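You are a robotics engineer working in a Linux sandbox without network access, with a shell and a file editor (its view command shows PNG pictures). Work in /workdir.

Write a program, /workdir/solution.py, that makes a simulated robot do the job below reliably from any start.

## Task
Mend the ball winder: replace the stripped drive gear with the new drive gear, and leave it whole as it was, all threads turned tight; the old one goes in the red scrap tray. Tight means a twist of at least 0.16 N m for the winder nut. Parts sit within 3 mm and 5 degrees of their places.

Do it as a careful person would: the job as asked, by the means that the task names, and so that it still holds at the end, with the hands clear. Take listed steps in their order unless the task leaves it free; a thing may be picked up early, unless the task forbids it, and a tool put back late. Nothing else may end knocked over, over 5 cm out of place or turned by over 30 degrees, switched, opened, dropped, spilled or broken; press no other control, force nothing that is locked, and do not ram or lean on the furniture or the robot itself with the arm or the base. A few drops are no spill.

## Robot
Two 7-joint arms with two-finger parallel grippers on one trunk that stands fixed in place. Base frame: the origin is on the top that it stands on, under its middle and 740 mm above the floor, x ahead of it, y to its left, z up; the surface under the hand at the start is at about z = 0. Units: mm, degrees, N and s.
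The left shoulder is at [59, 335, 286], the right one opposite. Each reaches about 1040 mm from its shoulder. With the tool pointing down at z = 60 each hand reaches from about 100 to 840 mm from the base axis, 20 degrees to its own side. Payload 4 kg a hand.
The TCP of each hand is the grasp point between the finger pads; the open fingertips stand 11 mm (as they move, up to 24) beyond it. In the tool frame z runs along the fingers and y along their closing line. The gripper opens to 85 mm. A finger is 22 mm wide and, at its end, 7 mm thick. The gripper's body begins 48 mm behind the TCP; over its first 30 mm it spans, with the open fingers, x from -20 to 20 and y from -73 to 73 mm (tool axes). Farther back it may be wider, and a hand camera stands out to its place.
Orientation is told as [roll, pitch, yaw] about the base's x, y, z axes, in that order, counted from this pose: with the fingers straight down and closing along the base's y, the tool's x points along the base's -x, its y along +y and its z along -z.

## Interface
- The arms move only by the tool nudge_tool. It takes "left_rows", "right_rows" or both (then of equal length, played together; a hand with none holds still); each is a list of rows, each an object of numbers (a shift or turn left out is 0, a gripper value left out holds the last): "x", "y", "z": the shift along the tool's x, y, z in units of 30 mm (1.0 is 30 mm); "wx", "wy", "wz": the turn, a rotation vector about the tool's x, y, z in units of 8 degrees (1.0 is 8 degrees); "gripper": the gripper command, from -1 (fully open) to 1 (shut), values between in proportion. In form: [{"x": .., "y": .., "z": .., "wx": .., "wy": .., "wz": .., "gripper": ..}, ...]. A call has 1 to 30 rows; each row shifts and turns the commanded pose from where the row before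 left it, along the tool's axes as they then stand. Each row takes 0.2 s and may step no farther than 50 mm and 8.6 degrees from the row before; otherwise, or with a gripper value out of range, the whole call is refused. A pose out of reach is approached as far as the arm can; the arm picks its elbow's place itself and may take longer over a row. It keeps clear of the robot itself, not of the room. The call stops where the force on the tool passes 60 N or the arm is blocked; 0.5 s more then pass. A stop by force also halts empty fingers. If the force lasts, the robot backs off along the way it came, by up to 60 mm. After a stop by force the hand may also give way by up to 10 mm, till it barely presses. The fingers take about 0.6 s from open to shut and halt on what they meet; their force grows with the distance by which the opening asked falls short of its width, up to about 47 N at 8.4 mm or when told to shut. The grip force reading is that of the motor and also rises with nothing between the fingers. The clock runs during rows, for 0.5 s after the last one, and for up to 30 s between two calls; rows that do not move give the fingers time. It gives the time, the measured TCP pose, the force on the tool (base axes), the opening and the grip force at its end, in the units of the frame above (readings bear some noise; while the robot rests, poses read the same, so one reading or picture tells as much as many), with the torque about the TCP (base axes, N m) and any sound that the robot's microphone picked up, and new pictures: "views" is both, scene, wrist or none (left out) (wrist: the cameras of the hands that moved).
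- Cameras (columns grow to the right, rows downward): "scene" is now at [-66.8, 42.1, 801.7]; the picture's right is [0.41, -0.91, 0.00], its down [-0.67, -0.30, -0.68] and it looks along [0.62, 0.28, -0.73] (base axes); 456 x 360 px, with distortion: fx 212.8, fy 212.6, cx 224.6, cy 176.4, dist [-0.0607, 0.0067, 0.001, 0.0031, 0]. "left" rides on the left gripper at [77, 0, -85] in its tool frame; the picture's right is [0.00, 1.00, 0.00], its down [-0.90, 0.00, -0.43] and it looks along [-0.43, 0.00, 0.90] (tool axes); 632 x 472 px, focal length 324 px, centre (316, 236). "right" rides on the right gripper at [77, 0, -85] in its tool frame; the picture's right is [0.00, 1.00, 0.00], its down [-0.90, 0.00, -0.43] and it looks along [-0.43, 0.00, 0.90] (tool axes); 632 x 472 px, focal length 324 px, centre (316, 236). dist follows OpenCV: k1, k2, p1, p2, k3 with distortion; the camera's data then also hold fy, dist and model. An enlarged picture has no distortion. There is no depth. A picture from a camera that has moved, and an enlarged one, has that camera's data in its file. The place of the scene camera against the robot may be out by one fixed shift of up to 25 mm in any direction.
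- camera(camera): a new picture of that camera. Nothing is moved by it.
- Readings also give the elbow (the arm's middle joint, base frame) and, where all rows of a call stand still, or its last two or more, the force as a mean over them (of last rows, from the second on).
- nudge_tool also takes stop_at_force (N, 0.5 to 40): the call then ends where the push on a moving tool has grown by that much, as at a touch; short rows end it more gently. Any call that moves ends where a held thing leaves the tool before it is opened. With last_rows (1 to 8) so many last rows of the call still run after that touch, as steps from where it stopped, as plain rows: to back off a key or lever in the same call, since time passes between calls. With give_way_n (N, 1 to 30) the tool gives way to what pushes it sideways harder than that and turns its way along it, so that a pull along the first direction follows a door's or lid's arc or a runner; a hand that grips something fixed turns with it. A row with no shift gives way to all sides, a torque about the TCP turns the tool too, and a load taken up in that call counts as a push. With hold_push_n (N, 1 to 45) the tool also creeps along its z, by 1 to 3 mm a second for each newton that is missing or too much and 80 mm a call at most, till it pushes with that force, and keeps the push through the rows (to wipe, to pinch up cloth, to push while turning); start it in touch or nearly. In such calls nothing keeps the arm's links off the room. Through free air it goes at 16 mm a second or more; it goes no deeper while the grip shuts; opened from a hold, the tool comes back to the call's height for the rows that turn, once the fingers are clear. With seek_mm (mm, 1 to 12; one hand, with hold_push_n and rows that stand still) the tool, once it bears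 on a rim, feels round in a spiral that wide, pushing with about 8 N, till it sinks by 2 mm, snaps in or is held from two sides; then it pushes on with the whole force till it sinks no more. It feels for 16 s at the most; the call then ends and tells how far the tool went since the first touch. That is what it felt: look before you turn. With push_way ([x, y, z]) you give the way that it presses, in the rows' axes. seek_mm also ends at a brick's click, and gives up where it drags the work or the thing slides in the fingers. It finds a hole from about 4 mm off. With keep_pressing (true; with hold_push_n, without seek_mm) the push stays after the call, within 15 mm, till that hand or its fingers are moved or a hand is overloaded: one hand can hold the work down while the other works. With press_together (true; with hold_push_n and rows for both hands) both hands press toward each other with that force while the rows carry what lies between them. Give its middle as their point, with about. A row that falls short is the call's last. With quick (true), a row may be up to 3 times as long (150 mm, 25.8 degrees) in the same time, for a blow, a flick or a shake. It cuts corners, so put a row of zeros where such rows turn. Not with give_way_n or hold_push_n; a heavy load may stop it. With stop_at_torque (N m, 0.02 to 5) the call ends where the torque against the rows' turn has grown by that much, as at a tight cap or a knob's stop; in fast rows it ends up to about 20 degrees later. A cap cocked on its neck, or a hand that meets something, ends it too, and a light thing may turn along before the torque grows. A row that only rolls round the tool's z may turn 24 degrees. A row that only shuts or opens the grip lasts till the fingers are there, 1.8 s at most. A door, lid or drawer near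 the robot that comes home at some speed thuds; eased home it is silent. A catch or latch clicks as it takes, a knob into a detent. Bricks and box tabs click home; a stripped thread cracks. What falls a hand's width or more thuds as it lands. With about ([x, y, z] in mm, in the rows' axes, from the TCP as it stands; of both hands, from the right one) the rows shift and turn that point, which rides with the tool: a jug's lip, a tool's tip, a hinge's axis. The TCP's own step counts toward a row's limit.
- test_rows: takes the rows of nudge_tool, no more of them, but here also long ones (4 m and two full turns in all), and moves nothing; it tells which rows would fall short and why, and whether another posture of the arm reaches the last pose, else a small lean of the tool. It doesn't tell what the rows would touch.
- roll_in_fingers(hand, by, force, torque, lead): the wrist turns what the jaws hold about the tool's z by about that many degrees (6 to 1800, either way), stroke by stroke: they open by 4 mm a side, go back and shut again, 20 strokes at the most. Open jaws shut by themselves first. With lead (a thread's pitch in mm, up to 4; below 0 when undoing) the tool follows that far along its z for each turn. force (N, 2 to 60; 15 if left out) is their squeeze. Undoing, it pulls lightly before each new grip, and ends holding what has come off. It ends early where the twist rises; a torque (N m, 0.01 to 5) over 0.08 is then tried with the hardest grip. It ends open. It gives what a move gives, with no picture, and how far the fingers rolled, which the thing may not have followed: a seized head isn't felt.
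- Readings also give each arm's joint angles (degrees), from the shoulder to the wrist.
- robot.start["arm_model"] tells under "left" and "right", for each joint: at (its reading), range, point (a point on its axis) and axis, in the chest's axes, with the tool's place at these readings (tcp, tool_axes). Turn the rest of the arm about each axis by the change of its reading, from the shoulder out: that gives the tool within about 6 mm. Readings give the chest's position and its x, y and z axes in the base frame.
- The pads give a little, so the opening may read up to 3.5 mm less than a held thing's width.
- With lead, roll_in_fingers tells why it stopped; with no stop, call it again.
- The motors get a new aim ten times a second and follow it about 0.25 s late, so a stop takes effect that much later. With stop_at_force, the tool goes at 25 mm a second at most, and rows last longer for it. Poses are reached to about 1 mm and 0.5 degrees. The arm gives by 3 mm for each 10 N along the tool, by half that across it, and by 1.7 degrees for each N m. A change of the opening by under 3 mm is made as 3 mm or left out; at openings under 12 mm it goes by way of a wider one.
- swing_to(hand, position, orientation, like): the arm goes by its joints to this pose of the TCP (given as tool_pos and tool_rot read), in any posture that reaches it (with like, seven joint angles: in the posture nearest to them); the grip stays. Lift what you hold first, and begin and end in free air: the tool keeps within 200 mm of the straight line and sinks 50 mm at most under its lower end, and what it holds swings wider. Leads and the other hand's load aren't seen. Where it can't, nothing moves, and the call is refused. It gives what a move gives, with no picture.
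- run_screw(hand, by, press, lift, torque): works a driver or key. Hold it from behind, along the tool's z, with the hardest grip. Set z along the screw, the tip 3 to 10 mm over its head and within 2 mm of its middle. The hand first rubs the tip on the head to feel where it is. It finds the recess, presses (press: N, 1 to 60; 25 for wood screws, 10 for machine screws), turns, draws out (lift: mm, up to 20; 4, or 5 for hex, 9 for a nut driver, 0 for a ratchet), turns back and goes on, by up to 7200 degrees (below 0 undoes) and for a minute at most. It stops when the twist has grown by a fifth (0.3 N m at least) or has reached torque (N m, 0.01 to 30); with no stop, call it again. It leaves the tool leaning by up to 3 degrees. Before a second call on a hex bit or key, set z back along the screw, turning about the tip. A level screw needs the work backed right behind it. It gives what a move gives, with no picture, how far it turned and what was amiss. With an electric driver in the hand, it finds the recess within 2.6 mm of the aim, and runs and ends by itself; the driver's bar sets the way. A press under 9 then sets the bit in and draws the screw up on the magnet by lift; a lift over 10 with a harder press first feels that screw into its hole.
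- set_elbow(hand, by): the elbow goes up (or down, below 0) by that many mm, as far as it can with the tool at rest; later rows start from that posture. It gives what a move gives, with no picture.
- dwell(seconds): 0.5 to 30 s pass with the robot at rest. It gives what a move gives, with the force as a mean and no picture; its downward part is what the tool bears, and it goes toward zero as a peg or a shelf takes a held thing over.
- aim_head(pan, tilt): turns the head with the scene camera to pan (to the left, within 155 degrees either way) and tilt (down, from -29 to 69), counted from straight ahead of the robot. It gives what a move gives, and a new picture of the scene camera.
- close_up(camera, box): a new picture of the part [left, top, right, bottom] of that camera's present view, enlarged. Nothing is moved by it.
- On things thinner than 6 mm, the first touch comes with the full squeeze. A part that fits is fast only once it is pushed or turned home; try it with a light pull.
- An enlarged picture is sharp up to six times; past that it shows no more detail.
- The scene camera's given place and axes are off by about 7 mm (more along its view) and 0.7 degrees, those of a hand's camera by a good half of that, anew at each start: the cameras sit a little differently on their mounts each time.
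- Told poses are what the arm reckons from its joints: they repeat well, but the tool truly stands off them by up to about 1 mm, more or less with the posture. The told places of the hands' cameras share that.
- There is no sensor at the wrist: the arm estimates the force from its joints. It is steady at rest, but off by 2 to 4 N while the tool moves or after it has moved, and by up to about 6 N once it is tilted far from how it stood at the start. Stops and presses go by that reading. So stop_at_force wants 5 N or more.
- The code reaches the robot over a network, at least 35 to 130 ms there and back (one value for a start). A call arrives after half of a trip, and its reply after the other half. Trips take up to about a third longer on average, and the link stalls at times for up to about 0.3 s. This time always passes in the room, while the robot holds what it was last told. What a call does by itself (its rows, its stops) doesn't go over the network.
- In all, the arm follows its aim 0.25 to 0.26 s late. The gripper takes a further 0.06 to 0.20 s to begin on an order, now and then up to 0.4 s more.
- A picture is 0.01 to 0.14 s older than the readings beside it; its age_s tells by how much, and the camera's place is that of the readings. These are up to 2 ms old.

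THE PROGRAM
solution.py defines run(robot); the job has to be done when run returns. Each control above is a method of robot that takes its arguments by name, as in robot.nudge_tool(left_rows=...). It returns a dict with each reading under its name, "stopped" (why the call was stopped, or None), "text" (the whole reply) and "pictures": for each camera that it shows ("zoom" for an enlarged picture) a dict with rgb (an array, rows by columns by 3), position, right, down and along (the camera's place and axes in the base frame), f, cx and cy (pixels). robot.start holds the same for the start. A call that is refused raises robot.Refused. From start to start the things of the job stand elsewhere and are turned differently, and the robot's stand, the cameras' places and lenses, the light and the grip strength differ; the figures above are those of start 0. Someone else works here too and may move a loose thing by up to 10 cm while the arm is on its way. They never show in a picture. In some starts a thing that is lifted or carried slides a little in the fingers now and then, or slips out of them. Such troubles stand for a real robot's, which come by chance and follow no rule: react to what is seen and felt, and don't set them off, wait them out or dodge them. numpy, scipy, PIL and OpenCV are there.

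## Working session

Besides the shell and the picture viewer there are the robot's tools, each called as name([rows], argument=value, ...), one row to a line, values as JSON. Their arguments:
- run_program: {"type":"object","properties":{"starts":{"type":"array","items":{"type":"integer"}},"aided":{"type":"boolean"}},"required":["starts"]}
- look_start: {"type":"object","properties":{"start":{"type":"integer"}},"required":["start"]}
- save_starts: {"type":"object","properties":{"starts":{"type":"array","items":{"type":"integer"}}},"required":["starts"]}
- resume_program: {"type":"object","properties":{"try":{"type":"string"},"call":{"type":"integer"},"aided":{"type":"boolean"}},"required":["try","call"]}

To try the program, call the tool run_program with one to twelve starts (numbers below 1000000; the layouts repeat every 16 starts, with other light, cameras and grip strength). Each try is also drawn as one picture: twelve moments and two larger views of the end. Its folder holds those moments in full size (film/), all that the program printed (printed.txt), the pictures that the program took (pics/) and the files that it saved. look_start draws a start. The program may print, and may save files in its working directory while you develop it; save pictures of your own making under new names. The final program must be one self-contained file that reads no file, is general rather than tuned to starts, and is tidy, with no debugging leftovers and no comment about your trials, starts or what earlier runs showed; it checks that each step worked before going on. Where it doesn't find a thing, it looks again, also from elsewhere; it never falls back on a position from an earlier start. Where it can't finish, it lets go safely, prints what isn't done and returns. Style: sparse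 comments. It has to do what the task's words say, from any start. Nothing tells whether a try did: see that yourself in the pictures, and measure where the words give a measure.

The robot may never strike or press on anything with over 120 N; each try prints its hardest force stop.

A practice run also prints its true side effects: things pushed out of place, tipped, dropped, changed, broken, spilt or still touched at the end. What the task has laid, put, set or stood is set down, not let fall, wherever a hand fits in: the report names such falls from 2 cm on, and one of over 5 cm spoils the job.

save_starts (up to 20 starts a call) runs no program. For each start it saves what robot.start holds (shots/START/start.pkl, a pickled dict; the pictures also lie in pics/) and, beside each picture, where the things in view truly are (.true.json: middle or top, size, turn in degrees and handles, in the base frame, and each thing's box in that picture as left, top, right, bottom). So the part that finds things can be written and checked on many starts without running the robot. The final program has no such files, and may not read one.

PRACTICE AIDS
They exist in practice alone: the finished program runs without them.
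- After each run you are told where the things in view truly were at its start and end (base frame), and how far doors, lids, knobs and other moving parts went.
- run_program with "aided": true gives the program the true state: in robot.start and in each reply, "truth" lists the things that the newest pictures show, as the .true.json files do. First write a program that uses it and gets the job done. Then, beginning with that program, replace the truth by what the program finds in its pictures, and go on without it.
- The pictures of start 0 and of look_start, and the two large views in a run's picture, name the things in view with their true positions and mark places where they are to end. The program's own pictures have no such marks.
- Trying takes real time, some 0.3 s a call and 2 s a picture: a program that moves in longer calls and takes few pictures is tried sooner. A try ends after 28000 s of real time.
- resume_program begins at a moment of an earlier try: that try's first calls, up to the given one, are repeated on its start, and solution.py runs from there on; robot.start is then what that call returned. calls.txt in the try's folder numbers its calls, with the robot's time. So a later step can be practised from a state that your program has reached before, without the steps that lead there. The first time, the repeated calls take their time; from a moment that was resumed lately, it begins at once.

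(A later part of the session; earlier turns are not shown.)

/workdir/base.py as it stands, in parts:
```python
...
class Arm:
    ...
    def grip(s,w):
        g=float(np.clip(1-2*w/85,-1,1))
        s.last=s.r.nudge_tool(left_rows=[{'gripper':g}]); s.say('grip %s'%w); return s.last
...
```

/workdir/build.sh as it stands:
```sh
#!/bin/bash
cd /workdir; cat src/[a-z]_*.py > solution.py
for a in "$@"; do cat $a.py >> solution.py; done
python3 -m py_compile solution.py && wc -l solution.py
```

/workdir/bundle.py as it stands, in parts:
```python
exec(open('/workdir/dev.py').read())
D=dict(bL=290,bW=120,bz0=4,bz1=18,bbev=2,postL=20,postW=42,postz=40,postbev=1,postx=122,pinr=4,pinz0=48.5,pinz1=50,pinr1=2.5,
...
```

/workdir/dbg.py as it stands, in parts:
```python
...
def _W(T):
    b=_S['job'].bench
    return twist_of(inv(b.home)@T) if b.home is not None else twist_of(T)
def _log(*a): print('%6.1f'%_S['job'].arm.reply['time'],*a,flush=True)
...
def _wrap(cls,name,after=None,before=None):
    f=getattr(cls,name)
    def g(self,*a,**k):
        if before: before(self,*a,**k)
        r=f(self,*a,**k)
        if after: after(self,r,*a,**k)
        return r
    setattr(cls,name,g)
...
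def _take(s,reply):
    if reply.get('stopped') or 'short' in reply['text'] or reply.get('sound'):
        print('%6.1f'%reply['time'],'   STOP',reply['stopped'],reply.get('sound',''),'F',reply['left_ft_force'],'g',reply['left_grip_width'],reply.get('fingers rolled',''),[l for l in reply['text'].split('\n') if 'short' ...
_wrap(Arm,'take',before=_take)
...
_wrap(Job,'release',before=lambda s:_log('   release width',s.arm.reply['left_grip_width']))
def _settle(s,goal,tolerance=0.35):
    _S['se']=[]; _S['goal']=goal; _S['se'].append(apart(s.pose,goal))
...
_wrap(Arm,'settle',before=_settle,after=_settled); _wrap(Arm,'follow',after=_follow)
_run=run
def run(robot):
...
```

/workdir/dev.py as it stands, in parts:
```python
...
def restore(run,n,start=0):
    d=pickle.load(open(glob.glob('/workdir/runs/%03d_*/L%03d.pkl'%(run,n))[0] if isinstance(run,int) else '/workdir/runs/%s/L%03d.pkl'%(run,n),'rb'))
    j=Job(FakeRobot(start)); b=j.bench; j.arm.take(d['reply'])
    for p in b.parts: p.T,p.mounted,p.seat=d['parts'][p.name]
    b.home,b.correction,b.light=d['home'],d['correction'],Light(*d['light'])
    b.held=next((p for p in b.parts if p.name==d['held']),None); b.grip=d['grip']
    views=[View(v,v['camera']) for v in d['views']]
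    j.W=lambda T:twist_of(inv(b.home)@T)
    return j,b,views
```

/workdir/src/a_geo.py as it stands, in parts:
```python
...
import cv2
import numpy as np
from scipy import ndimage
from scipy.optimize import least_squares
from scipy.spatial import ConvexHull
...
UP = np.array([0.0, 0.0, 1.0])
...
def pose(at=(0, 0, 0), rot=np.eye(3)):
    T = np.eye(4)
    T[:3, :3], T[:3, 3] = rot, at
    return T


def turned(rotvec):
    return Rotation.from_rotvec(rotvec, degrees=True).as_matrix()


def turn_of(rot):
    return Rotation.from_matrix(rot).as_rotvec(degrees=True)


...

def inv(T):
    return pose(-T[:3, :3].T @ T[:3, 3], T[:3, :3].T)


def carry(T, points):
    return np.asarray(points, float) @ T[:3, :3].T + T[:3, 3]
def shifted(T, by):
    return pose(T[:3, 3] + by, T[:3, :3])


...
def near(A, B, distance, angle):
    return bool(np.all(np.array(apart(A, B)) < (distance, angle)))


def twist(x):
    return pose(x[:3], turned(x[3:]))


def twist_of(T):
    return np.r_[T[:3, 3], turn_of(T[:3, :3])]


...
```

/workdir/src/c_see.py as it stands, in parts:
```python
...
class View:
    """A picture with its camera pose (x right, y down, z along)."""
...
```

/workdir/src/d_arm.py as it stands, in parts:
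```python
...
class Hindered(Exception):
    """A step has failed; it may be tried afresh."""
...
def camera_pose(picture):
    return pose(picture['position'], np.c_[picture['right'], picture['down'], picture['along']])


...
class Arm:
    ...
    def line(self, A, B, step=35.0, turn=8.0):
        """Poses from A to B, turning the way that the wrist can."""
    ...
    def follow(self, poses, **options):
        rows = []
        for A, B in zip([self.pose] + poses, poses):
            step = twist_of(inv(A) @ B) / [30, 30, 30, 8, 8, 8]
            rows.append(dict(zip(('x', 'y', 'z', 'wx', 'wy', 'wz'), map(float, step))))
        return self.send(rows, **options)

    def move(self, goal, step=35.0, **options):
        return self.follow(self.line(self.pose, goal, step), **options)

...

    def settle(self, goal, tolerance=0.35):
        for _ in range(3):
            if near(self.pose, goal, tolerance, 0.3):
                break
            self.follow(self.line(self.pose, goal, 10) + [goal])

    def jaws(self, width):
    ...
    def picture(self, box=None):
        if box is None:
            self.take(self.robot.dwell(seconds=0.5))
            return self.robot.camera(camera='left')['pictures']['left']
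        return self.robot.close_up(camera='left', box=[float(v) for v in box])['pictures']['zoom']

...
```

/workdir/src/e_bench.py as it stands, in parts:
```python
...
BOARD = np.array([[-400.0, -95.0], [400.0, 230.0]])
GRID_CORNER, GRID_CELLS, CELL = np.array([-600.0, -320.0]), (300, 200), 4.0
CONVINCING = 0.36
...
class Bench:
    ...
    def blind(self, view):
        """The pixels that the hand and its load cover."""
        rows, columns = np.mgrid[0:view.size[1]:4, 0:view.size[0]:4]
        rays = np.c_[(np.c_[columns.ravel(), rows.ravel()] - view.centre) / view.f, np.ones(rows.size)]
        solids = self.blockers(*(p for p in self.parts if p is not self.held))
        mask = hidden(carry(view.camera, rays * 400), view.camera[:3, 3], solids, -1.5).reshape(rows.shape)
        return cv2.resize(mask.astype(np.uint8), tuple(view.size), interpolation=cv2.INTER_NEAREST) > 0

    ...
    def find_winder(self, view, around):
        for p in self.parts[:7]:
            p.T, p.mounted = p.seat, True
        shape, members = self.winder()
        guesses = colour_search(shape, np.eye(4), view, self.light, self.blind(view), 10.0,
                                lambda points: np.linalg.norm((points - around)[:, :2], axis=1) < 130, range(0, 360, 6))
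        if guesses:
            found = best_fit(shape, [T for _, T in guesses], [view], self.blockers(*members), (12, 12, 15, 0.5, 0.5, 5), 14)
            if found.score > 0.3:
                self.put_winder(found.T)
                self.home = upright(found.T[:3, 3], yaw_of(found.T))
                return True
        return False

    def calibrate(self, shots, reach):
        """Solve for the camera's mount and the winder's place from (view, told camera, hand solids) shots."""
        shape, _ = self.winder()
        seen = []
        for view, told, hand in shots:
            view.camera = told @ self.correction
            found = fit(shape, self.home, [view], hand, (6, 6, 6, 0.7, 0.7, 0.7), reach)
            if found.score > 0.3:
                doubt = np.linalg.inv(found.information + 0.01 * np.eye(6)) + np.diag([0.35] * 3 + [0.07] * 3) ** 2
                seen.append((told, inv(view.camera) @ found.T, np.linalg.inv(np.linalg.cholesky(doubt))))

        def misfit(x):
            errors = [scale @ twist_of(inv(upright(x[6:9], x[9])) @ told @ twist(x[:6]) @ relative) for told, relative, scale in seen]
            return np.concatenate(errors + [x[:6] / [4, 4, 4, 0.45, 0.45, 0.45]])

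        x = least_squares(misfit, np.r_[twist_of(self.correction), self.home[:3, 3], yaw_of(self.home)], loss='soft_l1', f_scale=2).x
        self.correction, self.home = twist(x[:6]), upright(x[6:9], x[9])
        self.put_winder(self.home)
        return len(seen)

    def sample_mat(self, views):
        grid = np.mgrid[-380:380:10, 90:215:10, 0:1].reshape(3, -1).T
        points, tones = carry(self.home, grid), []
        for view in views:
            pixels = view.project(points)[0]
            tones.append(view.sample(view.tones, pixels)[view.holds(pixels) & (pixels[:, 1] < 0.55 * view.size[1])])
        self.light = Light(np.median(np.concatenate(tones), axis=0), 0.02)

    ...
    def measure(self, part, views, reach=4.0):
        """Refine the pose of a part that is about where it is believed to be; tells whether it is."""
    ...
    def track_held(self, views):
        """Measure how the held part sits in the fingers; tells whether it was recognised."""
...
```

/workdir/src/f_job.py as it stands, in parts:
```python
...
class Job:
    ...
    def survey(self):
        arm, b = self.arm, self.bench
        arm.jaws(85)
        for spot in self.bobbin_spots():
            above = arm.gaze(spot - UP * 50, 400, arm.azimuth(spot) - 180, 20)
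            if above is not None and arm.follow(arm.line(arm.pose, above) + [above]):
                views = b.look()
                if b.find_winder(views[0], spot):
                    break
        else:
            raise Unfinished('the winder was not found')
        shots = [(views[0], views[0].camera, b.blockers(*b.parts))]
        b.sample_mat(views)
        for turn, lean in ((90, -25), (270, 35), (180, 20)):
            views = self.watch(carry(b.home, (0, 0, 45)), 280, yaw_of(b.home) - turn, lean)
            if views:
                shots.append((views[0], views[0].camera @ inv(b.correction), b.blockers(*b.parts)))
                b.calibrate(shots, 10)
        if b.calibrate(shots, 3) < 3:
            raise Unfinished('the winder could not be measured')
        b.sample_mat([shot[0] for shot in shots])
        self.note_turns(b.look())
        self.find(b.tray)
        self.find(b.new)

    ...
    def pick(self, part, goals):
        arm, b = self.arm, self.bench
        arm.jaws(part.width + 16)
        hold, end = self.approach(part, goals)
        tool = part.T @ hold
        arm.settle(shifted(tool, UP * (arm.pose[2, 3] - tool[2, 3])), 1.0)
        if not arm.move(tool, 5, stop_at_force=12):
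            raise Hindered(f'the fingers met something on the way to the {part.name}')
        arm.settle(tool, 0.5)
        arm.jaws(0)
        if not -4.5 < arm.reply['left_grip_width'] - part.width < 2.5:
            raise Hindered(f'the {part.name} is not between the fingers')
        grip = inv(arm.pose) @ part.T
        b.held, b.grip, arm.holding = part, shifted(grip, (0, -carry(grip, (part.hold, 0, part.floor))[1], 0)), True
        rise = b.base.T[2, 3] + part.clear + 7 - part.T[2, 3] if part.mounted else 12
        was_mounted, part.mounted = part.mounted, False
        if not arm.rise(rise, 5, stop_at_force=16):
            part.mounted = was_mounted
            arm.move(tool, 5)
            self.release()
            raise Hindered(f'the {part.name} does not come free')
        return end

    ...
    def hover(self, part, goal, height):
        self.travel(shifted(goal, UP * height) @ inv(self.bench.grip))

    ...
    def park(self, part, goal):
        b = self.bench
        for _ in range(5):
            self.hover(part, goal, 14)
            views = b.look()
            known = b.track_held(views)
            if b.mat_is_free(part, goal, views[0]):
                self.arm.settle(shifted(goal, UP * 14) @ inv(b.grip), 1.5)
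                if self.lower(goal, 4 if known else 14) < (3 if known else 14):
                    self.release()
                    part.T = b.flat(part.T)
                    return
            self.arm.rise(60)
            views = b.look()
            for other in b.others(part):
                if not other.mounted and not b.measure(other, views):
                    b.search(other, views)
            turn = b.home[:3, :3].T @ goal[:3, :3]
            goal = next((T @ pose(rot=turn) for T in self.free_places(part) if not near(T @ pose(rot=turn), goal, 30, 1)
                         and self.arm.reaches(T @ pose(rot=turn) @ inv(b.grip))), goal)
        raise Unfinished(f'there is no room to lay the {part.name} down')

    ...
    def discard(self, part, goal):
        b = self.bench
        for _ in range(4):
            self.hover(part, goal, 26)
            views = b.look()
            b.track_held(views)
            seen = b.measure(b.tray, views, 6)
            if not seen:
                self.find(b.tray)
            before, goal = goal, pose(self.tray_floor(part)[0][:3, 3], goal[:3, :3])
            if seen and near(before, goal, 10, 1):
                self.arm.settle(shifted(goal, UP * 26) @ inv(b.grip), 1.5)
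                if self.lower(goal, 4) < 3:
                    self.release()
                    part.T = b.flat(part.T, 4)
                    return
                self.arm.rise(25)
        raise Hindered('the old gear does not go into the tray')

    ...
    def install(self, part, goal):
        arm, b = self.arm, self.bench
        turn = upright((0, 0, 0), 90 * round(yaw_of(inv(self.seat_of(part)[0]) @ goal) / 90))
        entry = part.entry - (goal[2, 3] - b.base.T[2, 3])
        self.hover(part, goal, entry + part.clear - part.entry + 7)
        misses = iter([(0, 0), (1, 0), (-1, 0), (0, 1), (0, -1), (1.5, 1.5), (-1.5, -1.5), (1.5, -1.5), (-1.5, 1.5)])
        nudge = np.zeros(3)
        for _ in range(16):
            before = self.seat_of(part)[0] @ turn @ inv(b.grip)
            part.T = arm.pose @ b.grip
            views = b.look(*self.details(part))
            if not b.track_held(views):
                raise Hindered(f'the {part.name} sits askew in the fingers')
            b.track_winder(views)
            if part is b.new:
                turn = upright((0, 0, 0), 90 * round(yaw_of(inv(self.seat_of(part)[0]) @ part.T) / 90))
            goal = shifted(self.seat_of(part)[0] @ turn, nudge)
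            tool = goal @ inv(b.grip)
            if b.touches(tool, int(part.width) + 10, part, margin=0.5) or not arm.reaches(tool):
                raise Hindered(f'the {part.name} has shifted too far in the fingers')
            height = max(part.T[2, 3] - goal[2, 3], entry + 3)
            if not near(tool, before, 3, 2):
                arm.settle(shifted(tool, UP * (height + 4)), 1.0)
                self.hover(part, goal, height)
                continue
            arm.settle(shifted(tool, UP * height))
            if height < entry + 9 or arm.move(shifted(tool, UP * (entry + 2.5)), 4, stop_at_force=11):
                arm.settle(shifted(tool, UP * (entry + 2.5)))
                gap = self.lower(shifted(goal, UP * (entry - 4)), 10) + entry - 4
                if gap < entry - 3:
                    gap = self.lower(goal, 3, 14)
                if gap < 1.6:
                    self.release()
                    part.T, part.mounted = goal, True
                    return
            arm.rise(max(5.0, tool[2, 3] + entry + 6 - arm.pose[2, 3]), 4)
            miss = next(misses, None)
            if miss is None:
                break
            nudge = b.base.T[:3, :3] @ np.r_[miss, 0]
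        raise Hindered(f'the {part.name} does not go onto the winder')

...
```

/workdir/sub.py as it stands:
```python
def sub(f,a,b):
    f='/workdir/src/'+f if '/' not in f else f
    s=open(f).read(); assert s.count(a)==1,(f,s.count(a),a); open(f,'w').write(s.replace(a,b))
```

View /tmp/m.png

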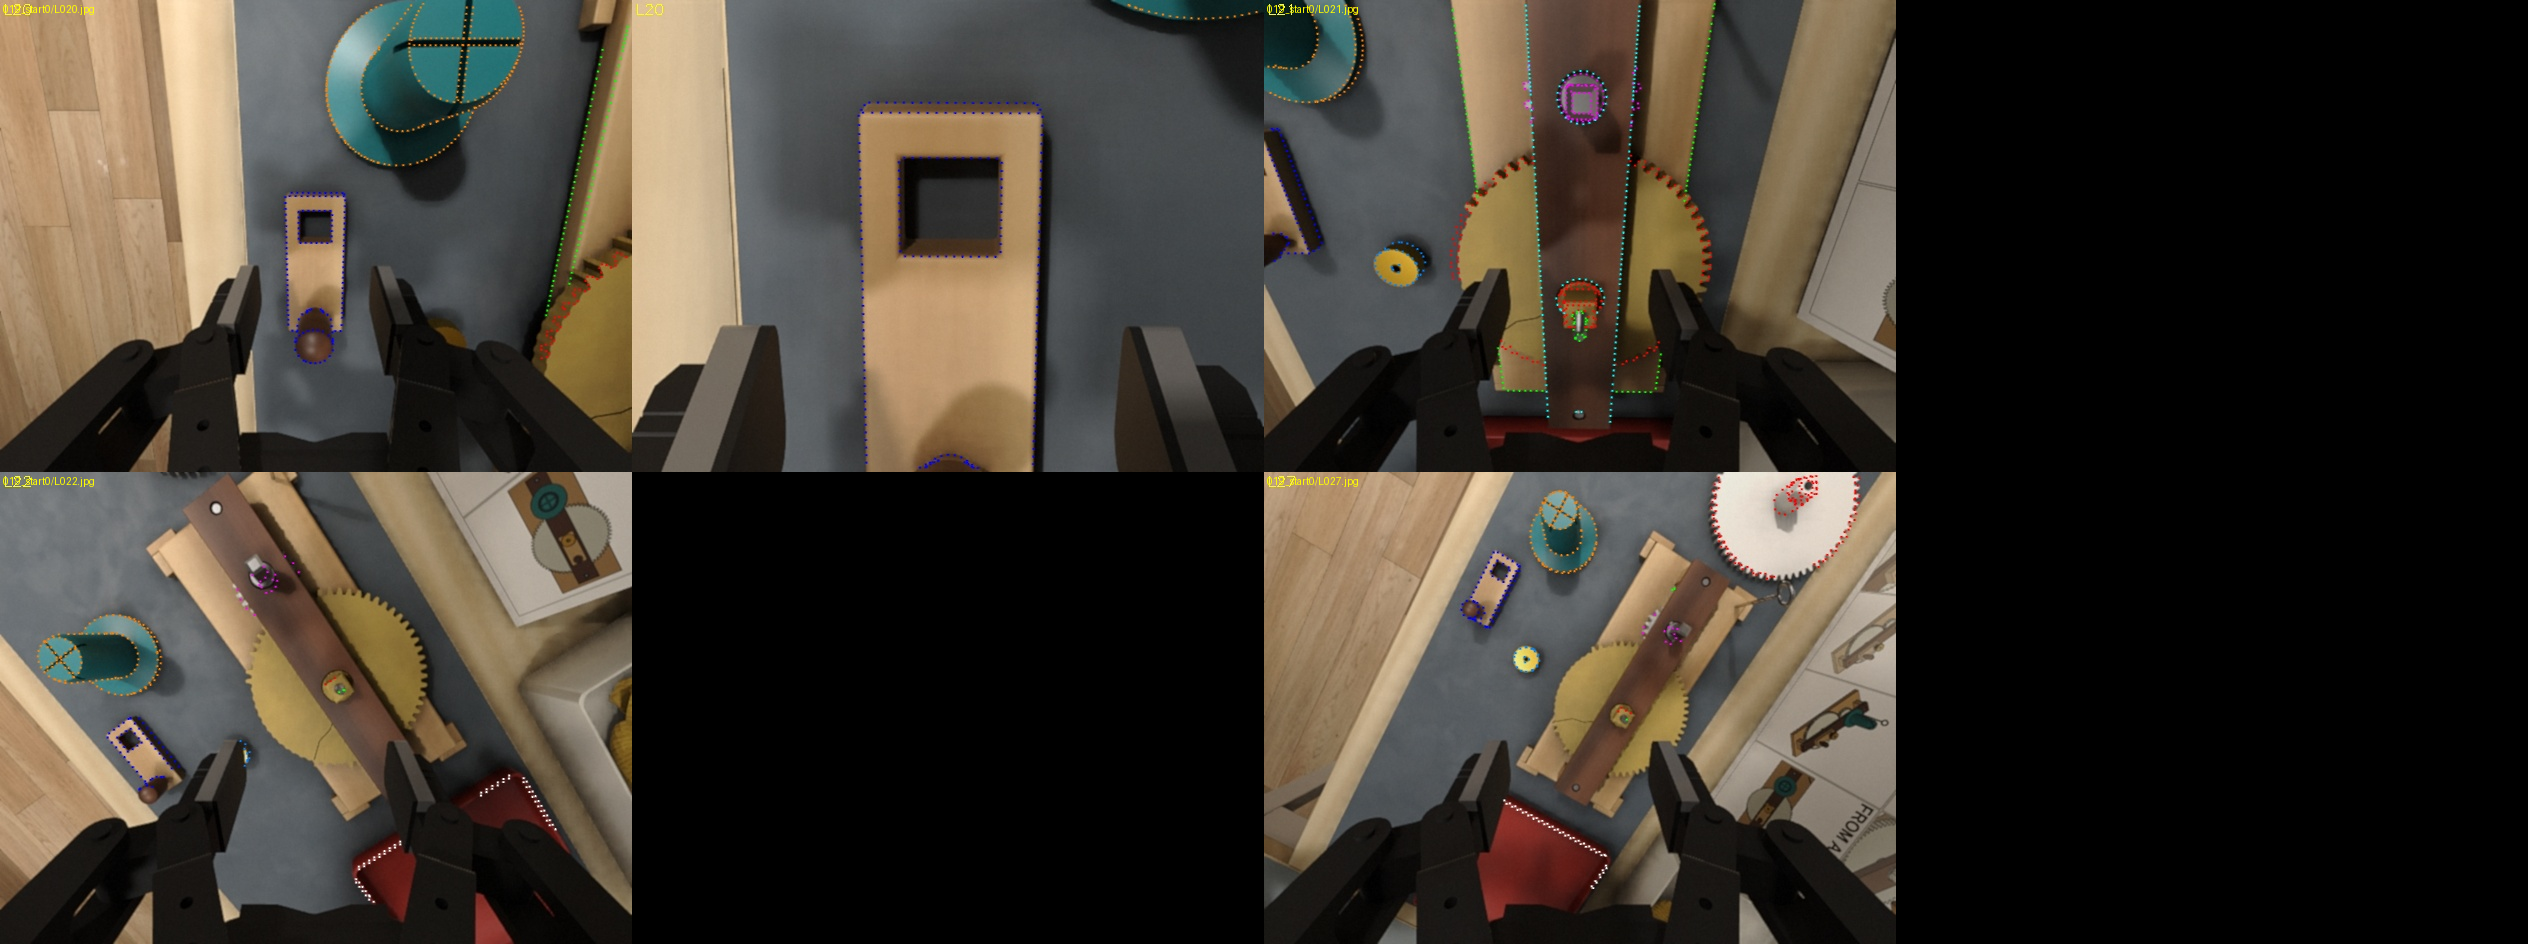

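```bash
cd /workdir && cat > /tmp/t.py <<'E'
exec(open('/workdir/dev.py').read())
for n in (8,13,16,17,18,21,22):
    j,b,v=restore('019_start0',n)
    print(n,['%.0e'%np.abs(p.T[:3,:3].T@p.T[:3,:3]-np.eye(3)).max() for p in b.parts])
E
python3 /tmp/t.py
python3 - <<'E'
exec(open('/workdir/sub.py').read())
sub('a_geo.py','''def inv(T):
    return pose(-T[:3, :3].T @ T[:3, 3], T[:3, :3].T)


''','')
sub('a_geo.py','''import numpy as np
''','''import numpy as np
from numpy.linalg import inv
''')
sub('d_arm.py','''    return pose(picture['position'], np.c_[picture['right'], picture['down'], picture['along']])
''','''    return pose(picture['position'], turned(turn_of(np.c_[picture['right'], picture['down'], picture['along']])))
''')
sub('e_bench.py','''doubt = np.linalg.inv(found''','''doubt = inv(found''')
sub('e_bench.py','''found.T, np.linalg.inv(np.linalg.cholesky''','''found.T, inv(np.linalg.cholesky''')
sub('/workdir/dev.py',"    views=[View(v,v['camera'])","""    for p in b.parts:
        if p.T is not None: p.T=twist(twist_of(p.T))
    if b.grip is not None: b.grip=twist(twist_of(b.grip))
    views=[View(v,v['camera'])""")
E
cat > /tmp/t.py <<'E'
exec(open('/workdir/dev.py').read())
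for run in ('019_start0','019_start5'):
  j,b,v=restore(run,17); g=b.grip; b.held.T=j.arm.pose@g
  print(b.track_held(v),twist_of(b.grip@inv(g))[3:],(b.grip-g)[:3,3])
  j,b,v=restore(run,21); print(b.measure(b.bridge,v),j.W(b.bridge.T))
E
python3 /tmp/t.py; grep -v "conv \|search" runs/019_start5/printed.txt | cut -c1-170 | head -100 | grep "held\|lower\|settle\|calib\|height\|STOP"
```

```text
8 ['8e-12', '8e-12', '8e-12', '8e-12', '8e-12', '8e-12', '8e-12', '1e-14', '2e-14']
13 ['2e-07', '2e-07', '2e-07', '2e-07', '2e-07', '1e-05', '1e-14', '1e-14', '2e-14']
16 ['5e-06', '5e-06', '5e-06', '5e-06', '5e-06', '1e-14', '1e-14', '1e-14', '2e-14']
17 ['2e-04', '2e-04', '2e-04', '2e-04', '1e-02', '1e-14', '1e-14', '1e-14', '2e-14']
18 ['2e-04', '2e-04', '2e-04', '2e-04', '5e-01', '1e-14', '1e-14', '1e-14', '2e-14']
21 ['2e-04', '2e-04', '2e-04', '2e-04', '1e-14', '1e-12', '9e-13', '1e-14', '2e-14']
22 ['5e-03', '5e-03', '5e-03', '5e-03', '1e-14', '1e-12', '9e-13', '1e-14', '2e-14']
True [-0.24 -0.32  0.08] [-0.7  -0.04  0.79]
True [-0.5  -0.15 39.94 -0.22 -0.28  0.12]
True [-0.11 -0.23 -0.1 ] [-0.83 -0.18  0.86]
True [-0.37 -0.09 40.15 -0.09  0.    0.01]
  13.9    calibrate 1 [ 0.    0.   -0.   -0.11 -0.04 -0.  ] [696.19 455.33  21.35   0.     0.    45.21]
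  20.8    calibrate 2 [ 0.35  1.97 -0.15 -0.23 -0.15  0.16] [693.29 454.92  21.83   0.     0.    45.01]
  25.2    calibrate 4 [ 2.27  2.54 10.98 -0.19 -0.1   0.19] [692.68 452.35  11.02   0.     0.    44.98]
  25.2    calibrate 4 [ 2.25  2.56 10.98 -0.19 -0.1   0.2 ] [692.68 452.35  11.02   0.     0.    44.98]
  41.9       settle 1.0 0.96/0.60 0.49/0.43 0.91/0.12
  47.2       settle 0.5 1.04/0.12 0.70/0.12 0.53/0.41 0.38/0.12
  55.7    held bobbin True 0.71 change [0.08 0.03 0.  ] [ 0.22 -0.04 -0.32] ERR [-0.25 -0.16  0.59] yaw -0.0 tilt 0
  55.7       settle 1.5 0.68/0.14
  57.8    lower gap 0.2 F [0.2, 0.3, 1.4] lateral [ 1.33 -0.28]
  65.1    nut height 0.12
  69.4       settle 1.0 0.82/0.35 0.79/0.35 0.13/0.55 0.16/0.40
  74.7       settle 0.5 0.70/0.27 0.64/0.51 0.37/0.36 0.88/0.44
 180.5    nut height 6.01
 186.6       settle 1.0 0.63/0.95 0.83/0.29
 190.7       settle 0.5 0.25/0.32 0.51/0.12 0.48/0.12
 197.4    held nut True 0.57 change [0.2  0.3  0.01] [-0.16 -0.15 -0.12] ERR [-0.74  0.29  0.82] yaw 16.7 tilt 1
 200.5       settle 1.5 1.84/0.60 0.91/0.34 0.75/0.39 0.61/0.34
 202.5    lower gap 2.0 F [-2.6, -1.7, 4.9] lateral [0.61 0.26]
 213.4       settle 1.0 0.89/1.86 0.88/0.21
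 218.7       settle 0.5 1.39/0.45 0.99/0.14 0.45/0.39 0.45/0.14
 226.6    held crank True 0.67 change [-0.04 -8.95 -0.08] [-3.55  0.22 -0.8 ] ERR [ 3.04 -0.25 -3.07] yaw -0.6 tilt 1
 229.2       settle 1.5 9.06/9.00 2.20/0.18 0.60/0.11
 231.1    STOP stopped in row 6 (left hand): the force on the tool changed by as much as was asked; the commanded pose now lies on the row's line, as far along as the too
 231.8    lower gap 8.5 F [0.5, -0.3, -0.6] lateral [1.81 0.62]
 237.3    held crank False 0.00 change [ 0. -0.  0.] [0. 0. 0.] ERR [ 1.56 -0.37 -5.07] yaw -0.6 tilt 1
 240.4       settle 1.5 0.57/0.32 0.18/0.32 0.28/0.49 0.36/0.20
 243.5    STOP stopped in row 11 (left hand): the force on the tool changed by as much as was asked; the commanded pose now lies on the row's line, as far along as the to
 244.3    lower gap 8.6 F [-0.6, 0.1, -1.0] lateral [2.28 0.04]
```

```bash
cd /workdir && python3 - <<'E'
exec(open('/workdir/sub.py').read())
sub('d_arm.py','''    def settle(self, goal, tolerance=0.35):
        for _ in range(3):
            if near(self.pose, goal, tolerance, 0.3):
                break
            self.follow(self.line(self.pose, goal, 10) + [goal])
''','''    def align(self, goal):
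        """Move at the present height to stand straight above a pose."""
        above = shifted(goal, UP * (self.pose[2, 3] - goal[2, 3]))
        return near(self.pose, above, 1.5, 1) or self.move(above, 10, stop_at_force=12)

    def sink(self, goal, stages, step=5.0):
        """Go down toward a pose through these heights above it; each stage takes out the lag that the last one left."""
        return self.align(goal) and all(self.move(shifted(goal, UP * height), step, stop_at_force=12)
                                        for height in stages if self.pose[2, 3] > goal[2, 3] + height + 1)
''')
sub('f_job.py','''        arm.settle(shifted(tool, UP * (arm.pose[2, 3] - tool[2, 3])), 1.0)
        if not arm.move(tool, 5, stop_at_force=12):
            raise Hindered(f'the fingers met something on the way to the {part.name}')
        arm.settle(tool, 0.5)
''','''        if not arm.sink(tool, (6, 0)):
            raise Hindered(f'the fingers met something on the way to the {part.name}')
''')
sub('f_job.py','''                self.arm.settle(shifted(goal, UP * 14) @ inv(b.grip), 1.5)
''','''                self.arm.align(goal @ inv(b.grip))
''')
sub('f_job.py','''                self.arm.settle(shifted(goal, UP * 26) @ inv(b.grip), 1.5)
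''','''                self.arm.align(goal @ inv(b.grip))
''')
sub('f_job.py','''entry + part.clear - part.entry + 7)
        misses''','''entry + part.clear - part.entry + 10)
        misses''')
sub('f_job.py','''                arm.settle(shifted(tool, UP * (height + 4)), 1.0)
                self.hover(part, goal, height)
                continue
            arm.settle(shifted(tool, UP * height))
            if height < entry + 9 or arm.move(shifted(tool, UP * (entry + 2.5)), 4, stop_at_force=11):
                arm.settle(shifted(tool, UP * (entry + 2.5)))
''','''                arm.move(shifted(tool, UP * (height + 4)), 10, stop_at_force=12)
                self.hover(part, goal, height)
                continue
            if arm.sink(tool, (entry + 5.5, entry + 2), 4):
''')
sub('f_job.py',"tool[2, 3] + entry + 6 - arm.pose[2, 3]), 4)","tool[2, 3] + entry + 10 - arm.pose[2, 3]), 4)")
sub('f_job.py','''        arm.settle(shifted(tool, UP * (arm.pose[2, 3] - tool[2, 3])), 1.0)
        if not arm.move(tool, 5, stop_at_force=12):
            raise Hindered('the fingers met something on the way to the nut')
        arm.settle(tool, 0.5)
''','''        if not arm.sink(tool, (6, 0)):
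            raise Hindered('the fingers met something on the way to the nut')
''')
sub('f_job.py','''            arm.settle(shifted(tool, UP * (arm.pose[2, 3] - tool[2, 3])), 1.0)
            if arm.move(tool, 5, stop_at_force=12):
                arm.settle(tool)
''','''            if arm.sink(tool, (6, 0)):
''')
sub('e_bench.py',"[x[:6] / [4, 4, 4, 0.45, 0.45, 0.45]])","[x[:6] / [4, 4, 7, 0.45, 0.45, 0.45], [(x[8] - BOARD_HEIGHT) / 4]])")
sub('e_bench.py',"self.blind(view), 10.0,","self.blind(view), BOARD_HEIGHT,")
sub('e_bench.py',"GRID_CORNER, GRID_CELLS","BOARD_HEIGHT = 10.0\nGRID_CORNER, GRID_CELLS")
sub('f_job.py','''        b.sample_mat(views)
''','''        b.calibrate(shots, 5)
        b.sample_mat(views)
''')
s=open('dbg.py').read()
i=s.index("def _settle(s"); j=s.index("_run=run")
s=s[:i]+'''def _moved(s,r,goal,step=35.0,**k):
    if k: e=twist_of(inv(goal)@s.pose); _log('      moved',r,'to z %.1f'%_W(goal)[2],'err',s.pose[:3,3]-goal[:3,3],'%.2f'%np.linalg.norm(e[3:]),'F',s.reply['left_ft_force'])
_wrap(Arm,'move',after=_moved)
'''+s[j:]
s=s.replace("'   STOP',reply['stopped'],","'   STOP',str(reply['stopped'])[:90],")
open('dbg.py','w').write(s)
E
grep -n settle src/*.py; ./build.sh dbg
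```

```text
src/f_job.py:162:        """Hover over a part and measure it until the grasp is settled."""
1440 solution.py
```

run_program(starts=[0,5], aided=true)

```text
start 0: the program ran to its end; ended at 60 s after 41 calls; force stops 0; side effects: none; picture: runs/020_start0/film.png
truly, at the start (base frame, mm): new drive gear middle [892.0, 602.0, 34.0], turned 140.0 degrees; winder bridge middle [693.0, 453.0, 57.0], turned -135.0 degrees; winder crank middle [656.0, 415.0, 88.0], turned -135.0 degrees; winder bobbin middle [742.0, 502.0, 103.0], turned -135.0 degrees; winder nut middle [672.0, 431.0, 86.0], turned -135.0 degrees; stripped drive gear middle [672.0, 431.0, 54.0], turned -135.0 degrees; red scrap tray top [488.0, 247.0, 15.0], turned 45.0 degrees; scrap tray middle [488.0, 247.0, 22.0], turned -135.0 degrees
truly, at the end (base frame, mm): new drive gear middle [892.0, 602.0, 34.0], turned 140.0 degrees; winder bridge middle [693.0, 453.0, 57.0], turned -135.0 degrees; winder crank middle [656.0, 415.0, 88.0], turned -135.0 degrees; winder bobbin middle [742.0, 502.0, 103.0], turned -135.0 degrees; winder nut middle [672.0, 431.0, 86.0], turned -135.0 degrees; stripped drive gear middle [672.0, 431.0, 54.0], turned -135.0 degrees; red scrap tray top [488.0, 247.0, 15.0], turned 45.0 degrees; ball winder base middle [693.0, 453.0, 70.0], turned -135.0 degrees; winder board middle [651.0, 495.0, 11.0], turned -135.0 degrees; scrap tray middle [488.0, 247.0, 22.0], turned -135.0 degrees; winder leaflet middle [965.0, 356.0, 133.0], turned -134.0 degrees
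  -0.02   0.   -48.56]
  36.6    search new drive gear True ERR [ 0.77 -0.01  0.5 ] yaw 36.5 tilt 0
  36.6 TAKE_OFF bobbin
  36.6 PICK bobbin
  38.2    plan bobbin lean 25 rolls 1 -11 end [100. 150.   0.   0.   0.   0.]
  40.9 LOOK L8 [ 63.65   4.15 157.97] roll 1 slack 147 cpu 3.9
  40.9    winder True 0.69 1814 [ 0.05 -0.39  0.03 -0.05 -0.02  0.  ]
  40.9    conv bobbin True score 0.74 seen 1085 paint 0.88 share 1.00 [70.07 -0.36 54.3  -0.08 -0.06 -0.02]
  40.9    measure bobbin True [70.07 -0.36 54.3  -0.08 -0.06 -0.02] ERR [ 0.74 -0.64 -0.47] yaw 0.0 tilt 0
  43.4       moved True to z 123.8 err [ 0.69 -0.51 -0.16] 0.14 F [-1.1, -0.2, 2.8]
  44.3       moved True to z 117.8 err [-0.11 -0.31 -0.06] 0.14 F [-2.8, -0.1, 2.7]
  48.2       moved True to z 155.7 err [0.1  0.1  0.87] 0.10 F [-1.6, 0.1, 1.3]
  48.2 PARK bobbin
  48.8    STOP stopped in row 1 (left hand): the held thing left the tool; the commanded pose is now the   F [-2.8, 0.2, 3.0] g 0.0  []
bobbin: it slipped out; trying again
  48.8 RECOVER bobbin
  48.8    release width 0.0
  52.1 FIND bobbin
  54.2 LOOK L9 [ 33.4   22.99 157.17] roll -0 slack 127 cpu 4.3
  54.2    conv bobbin False score 0.18 seen 122 paint 0.99 share 0.28 [67.17 -2.31  0.06  0.   -0.    0.14]
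  54.2    measure bobbin False [70.79 -0.63  0.    0.    0.   -0.02] ERR [  1.49  -0.96 -54.77] yaw 0.0 tilt 0
  54.2    conv bobbin False score 0.18 seen 131 paint 0.99 share 0.28 [74.34  1.93  0.06  0.    0.   -0.  ]
  54.2    conv bobbin False score 0.19 seen 115 paint 0.92 share 0.30 [67.31 17.27  0.07 -0.02 -0.02 -0.77]
  54.2    conv bobbin False score 0.20 seen 121 paint 0.78 share 0.28 [ 67.41 -19.1   -0.12   0.    -0.     1.45]
  54.2    search bobbin False ERR [  1.49  -0.96 -54.77] yaw 0.0 tilt 0
  58.0 LOOK L10 [-35.68  89.68 277.57] roll 0 slack 163 cpu 4.8
  58.0    conv bobbin False score 0.16 seen 66 paint 0.72 share 0.29 [67.75  0.95  0.04  0.01 -0.02 -7.  ]
  58.0    measure bobbin False [70.79 -0.63  0.    0.    0.   -0.02] ERR [  1.49  -0.96 -54.77] yaw 0.0 tilt 0
  58.0    conv bobbin True score 0.45 seen 84 paint 0.98 share 0.23 [ 84.91 -15.51   0.54  -0.02   0.     0.11]
  58.0    search bobbin True ERR [ 15.61 -15.82 -54.23] yaw 0.2 tilt 0
  58.0 PICK bobbin
Stopped: there is no way to take the bobbin. Not done: take off the bobbin; take off the nut; take off the crank; take off the bridge; put the stripped gear in the tray; fit the new drive gear; fit the bridge; fit the crank; fit the nut; fit the bobbin.

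start 5: the program ran to its end; ended at 565 s after 310 calls; force stops 0; side effects: none; picture: runs/020_start5/film.png
truly, at the start (base frame, mm): new drive gear middle [791.0, 693.0, 34.0], turned -50.0 degrees; winder bridge middle [693.0, 453.0, 57.0], turned -135.0 degrees; winder crank middle [656.0, 415.0, 88.0], turned -135.0 degrees; winder bobbin middle [742.0, 502.0, 103.0], turned -135.0 degrees; winder nut middle [672.0, 431.0, 86.0], turned -135.0 degrees; stripped drive gear middle [672.0, 431.0, 54.0], turned -135.0 degrees; red scrap tray top [488.0, 247.0, 15.0], turned 45.0 degrees; winder board middle [651.0, 495.0, 11.0], turned -135.0 degrees; ball winder base middle [693.0, 453.0, 70.0], turned -135.0 degrees
truly, at the end (base frame, mm): new drive gear middle [672.0, 431.0, 54.0], turned -45.0 degrees; winder bridge middle [693.0, 452.0, 57.0], turned -135.0 degrees; winder crank middle [656.0, 415.0, 88.0], turned -135.0 degrees; winder bobbin middle [742.0, 502.0, 103.0], turned -135.0 degrees; winder nut middle [672.0, 431.0, 86.0], turned -63.0 degrees; stripped drive gear middle [488.0, 248.0, 38.0], turned -135.0 degrees; red scrap tray top [488.0, 247.0, 15.0], turned 45.0 degrees; ball winder base middle [693.0, 452.0, 70.0], turned -135.0 degrees; winder board middle [651.0, 495.0, 11.0], turned -135.0 degrees; winder leaflet middle [943.0, 356.0, 133.0], turned -137.0 degrees; scrap tray middle [488.0, 247.0, 22.0], turned -135.0 degrees
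 36 slack 90 cpu 14.3
 504.2    winder True 0.60 2045 [-0.08  0.23 -0.04  0.05 -0.01 -0.03]
 504.2    conv nut True score 0.63 seen 380 paint 0.56 share 1.00 [-30.1    0.17  67.2    0.1   -0.41   0.22]
 504.2    nut height 0.25
 507.7       moved True to z 100.1 err [ 0.42 -0.95 -0.2 ] 0.21 F [0.4, 0.0, 0.9]
 508.6       moved True to z 94.1 err [ 0.02 -0.25  0.7 ] 0.60 F [0.8, -0.5, 0.1]
 522.8    STOP the twist at the wrist rose to the torque asked for  F [-0.7, 0.2, -0.4] g 41.5 37.0 []
 534.2    STOP the twist at the wrist rose to the torque asked for  F [-0.1, 0.2, -0.1] g 41.5 1.0 []
 538.2 LOOK L44 [-29.26   0.42 129.94] roll 37 slack 92 cpu 14.7
 538.2    winder True 0.71 1968 [-0.03  0.12 -0.05  0.03 -0.01 -0.03]
 538.2    conv nut True score 0.64 seen 387 paint 0.57 share 1.00 [-30.1    0.09  67.07   0.04  -0.38   0.22]
 538.2    nut height 0.12
 538.2 PUT_ON bobbin
 538.2 PICK bobbin
 539.7    plan bobbin lean 25 rolls -11 1 end [69.96  0.06 53.96  0.03 -0.01 -0.14]
 542.6 LOOK L45 [ 92.9  154.62 105.14] roll -11 slack 192 cpu 15.1
 542.6    conv bobbin True score 0.68 seen 1121 paint 0.90 share 1.00 [100.29 150.46   0.36  -0.01  -0.04   0.02]
 542.6    measure bobbin True [100.29 150.46   0.36  -0.01  -0.04   0.02] ERR [-0.06 -0.54 -0.48] yaw 0.1 tilt 0
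 545.1       moved True to z 69.9 err [-0.61 -0.4  -1.36] 0.24 F [0.9, 0.4, 1.1]
 545.9       moved True to z 63.9 err [-0.11 -0.2   1.04] 0.29 F [1.0, 0.2, 1.1]
 548.0       moved True to z 77.1 err [ 0.4 -0.1 -0.3] 0.00 F [0.4, 0.2, -2.2]
 548.0 INSTALL bobbin
 552.1 LOOK L46 [ 63.16   5.09 160.04] roll 1 slack 146 cpu 15.3
 552.1    held bobbin True 0.69 change [-0.05 -0.05  0.04] [-0.21  0.25  0.12] ERR [-0.8  -0.12 -0.78] yaw 0.5 tilt 0
 552.1    winder True 0.74 738 [-0.17 -0.23 -0.1  -0.01  0.   -0.07]
 553.5       moved True to z 155.4 err [ 0.67 -0.16 -0.12] 0.15 F [0.1, -0.1, -0.8]
 554.3       moved True to z 151.9 err [-0.93 -0.76 -1.12] 0.19 F [1.1, -0.3, -0.4]
 556.0    lower gap -0.4 F [0.1, 0.5, -1.1] lateral [ 0.34 -0.05]
 558.6    lower gap 0.3 F [-0.2, -0.7, 1.6] lateral [0.17 0.61]
 558.6    release width 36.8
 563.0 LOOK L47 [ 63.87   4.67 160.24] roll 2 slack 147 cpu 15.6
 563.0    winder True 0.69 1982 [ 0.09 -0.13 -0.19 -0.13  0.02  0.01]
 563.0    conv bobbin True score 0.71 seen 1124 paint 0.92 share 1.00 [70.17  0.16 53.89 -0.07 -0.06 -0.01]
 563.0    measure bobbin True [70.17  0.16 53.89 -0.07 -0.06 -0.01] ERR [ 0.33 -0.21 -0.94] yaw 0.0 tilt 0
The winder is mended.
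```

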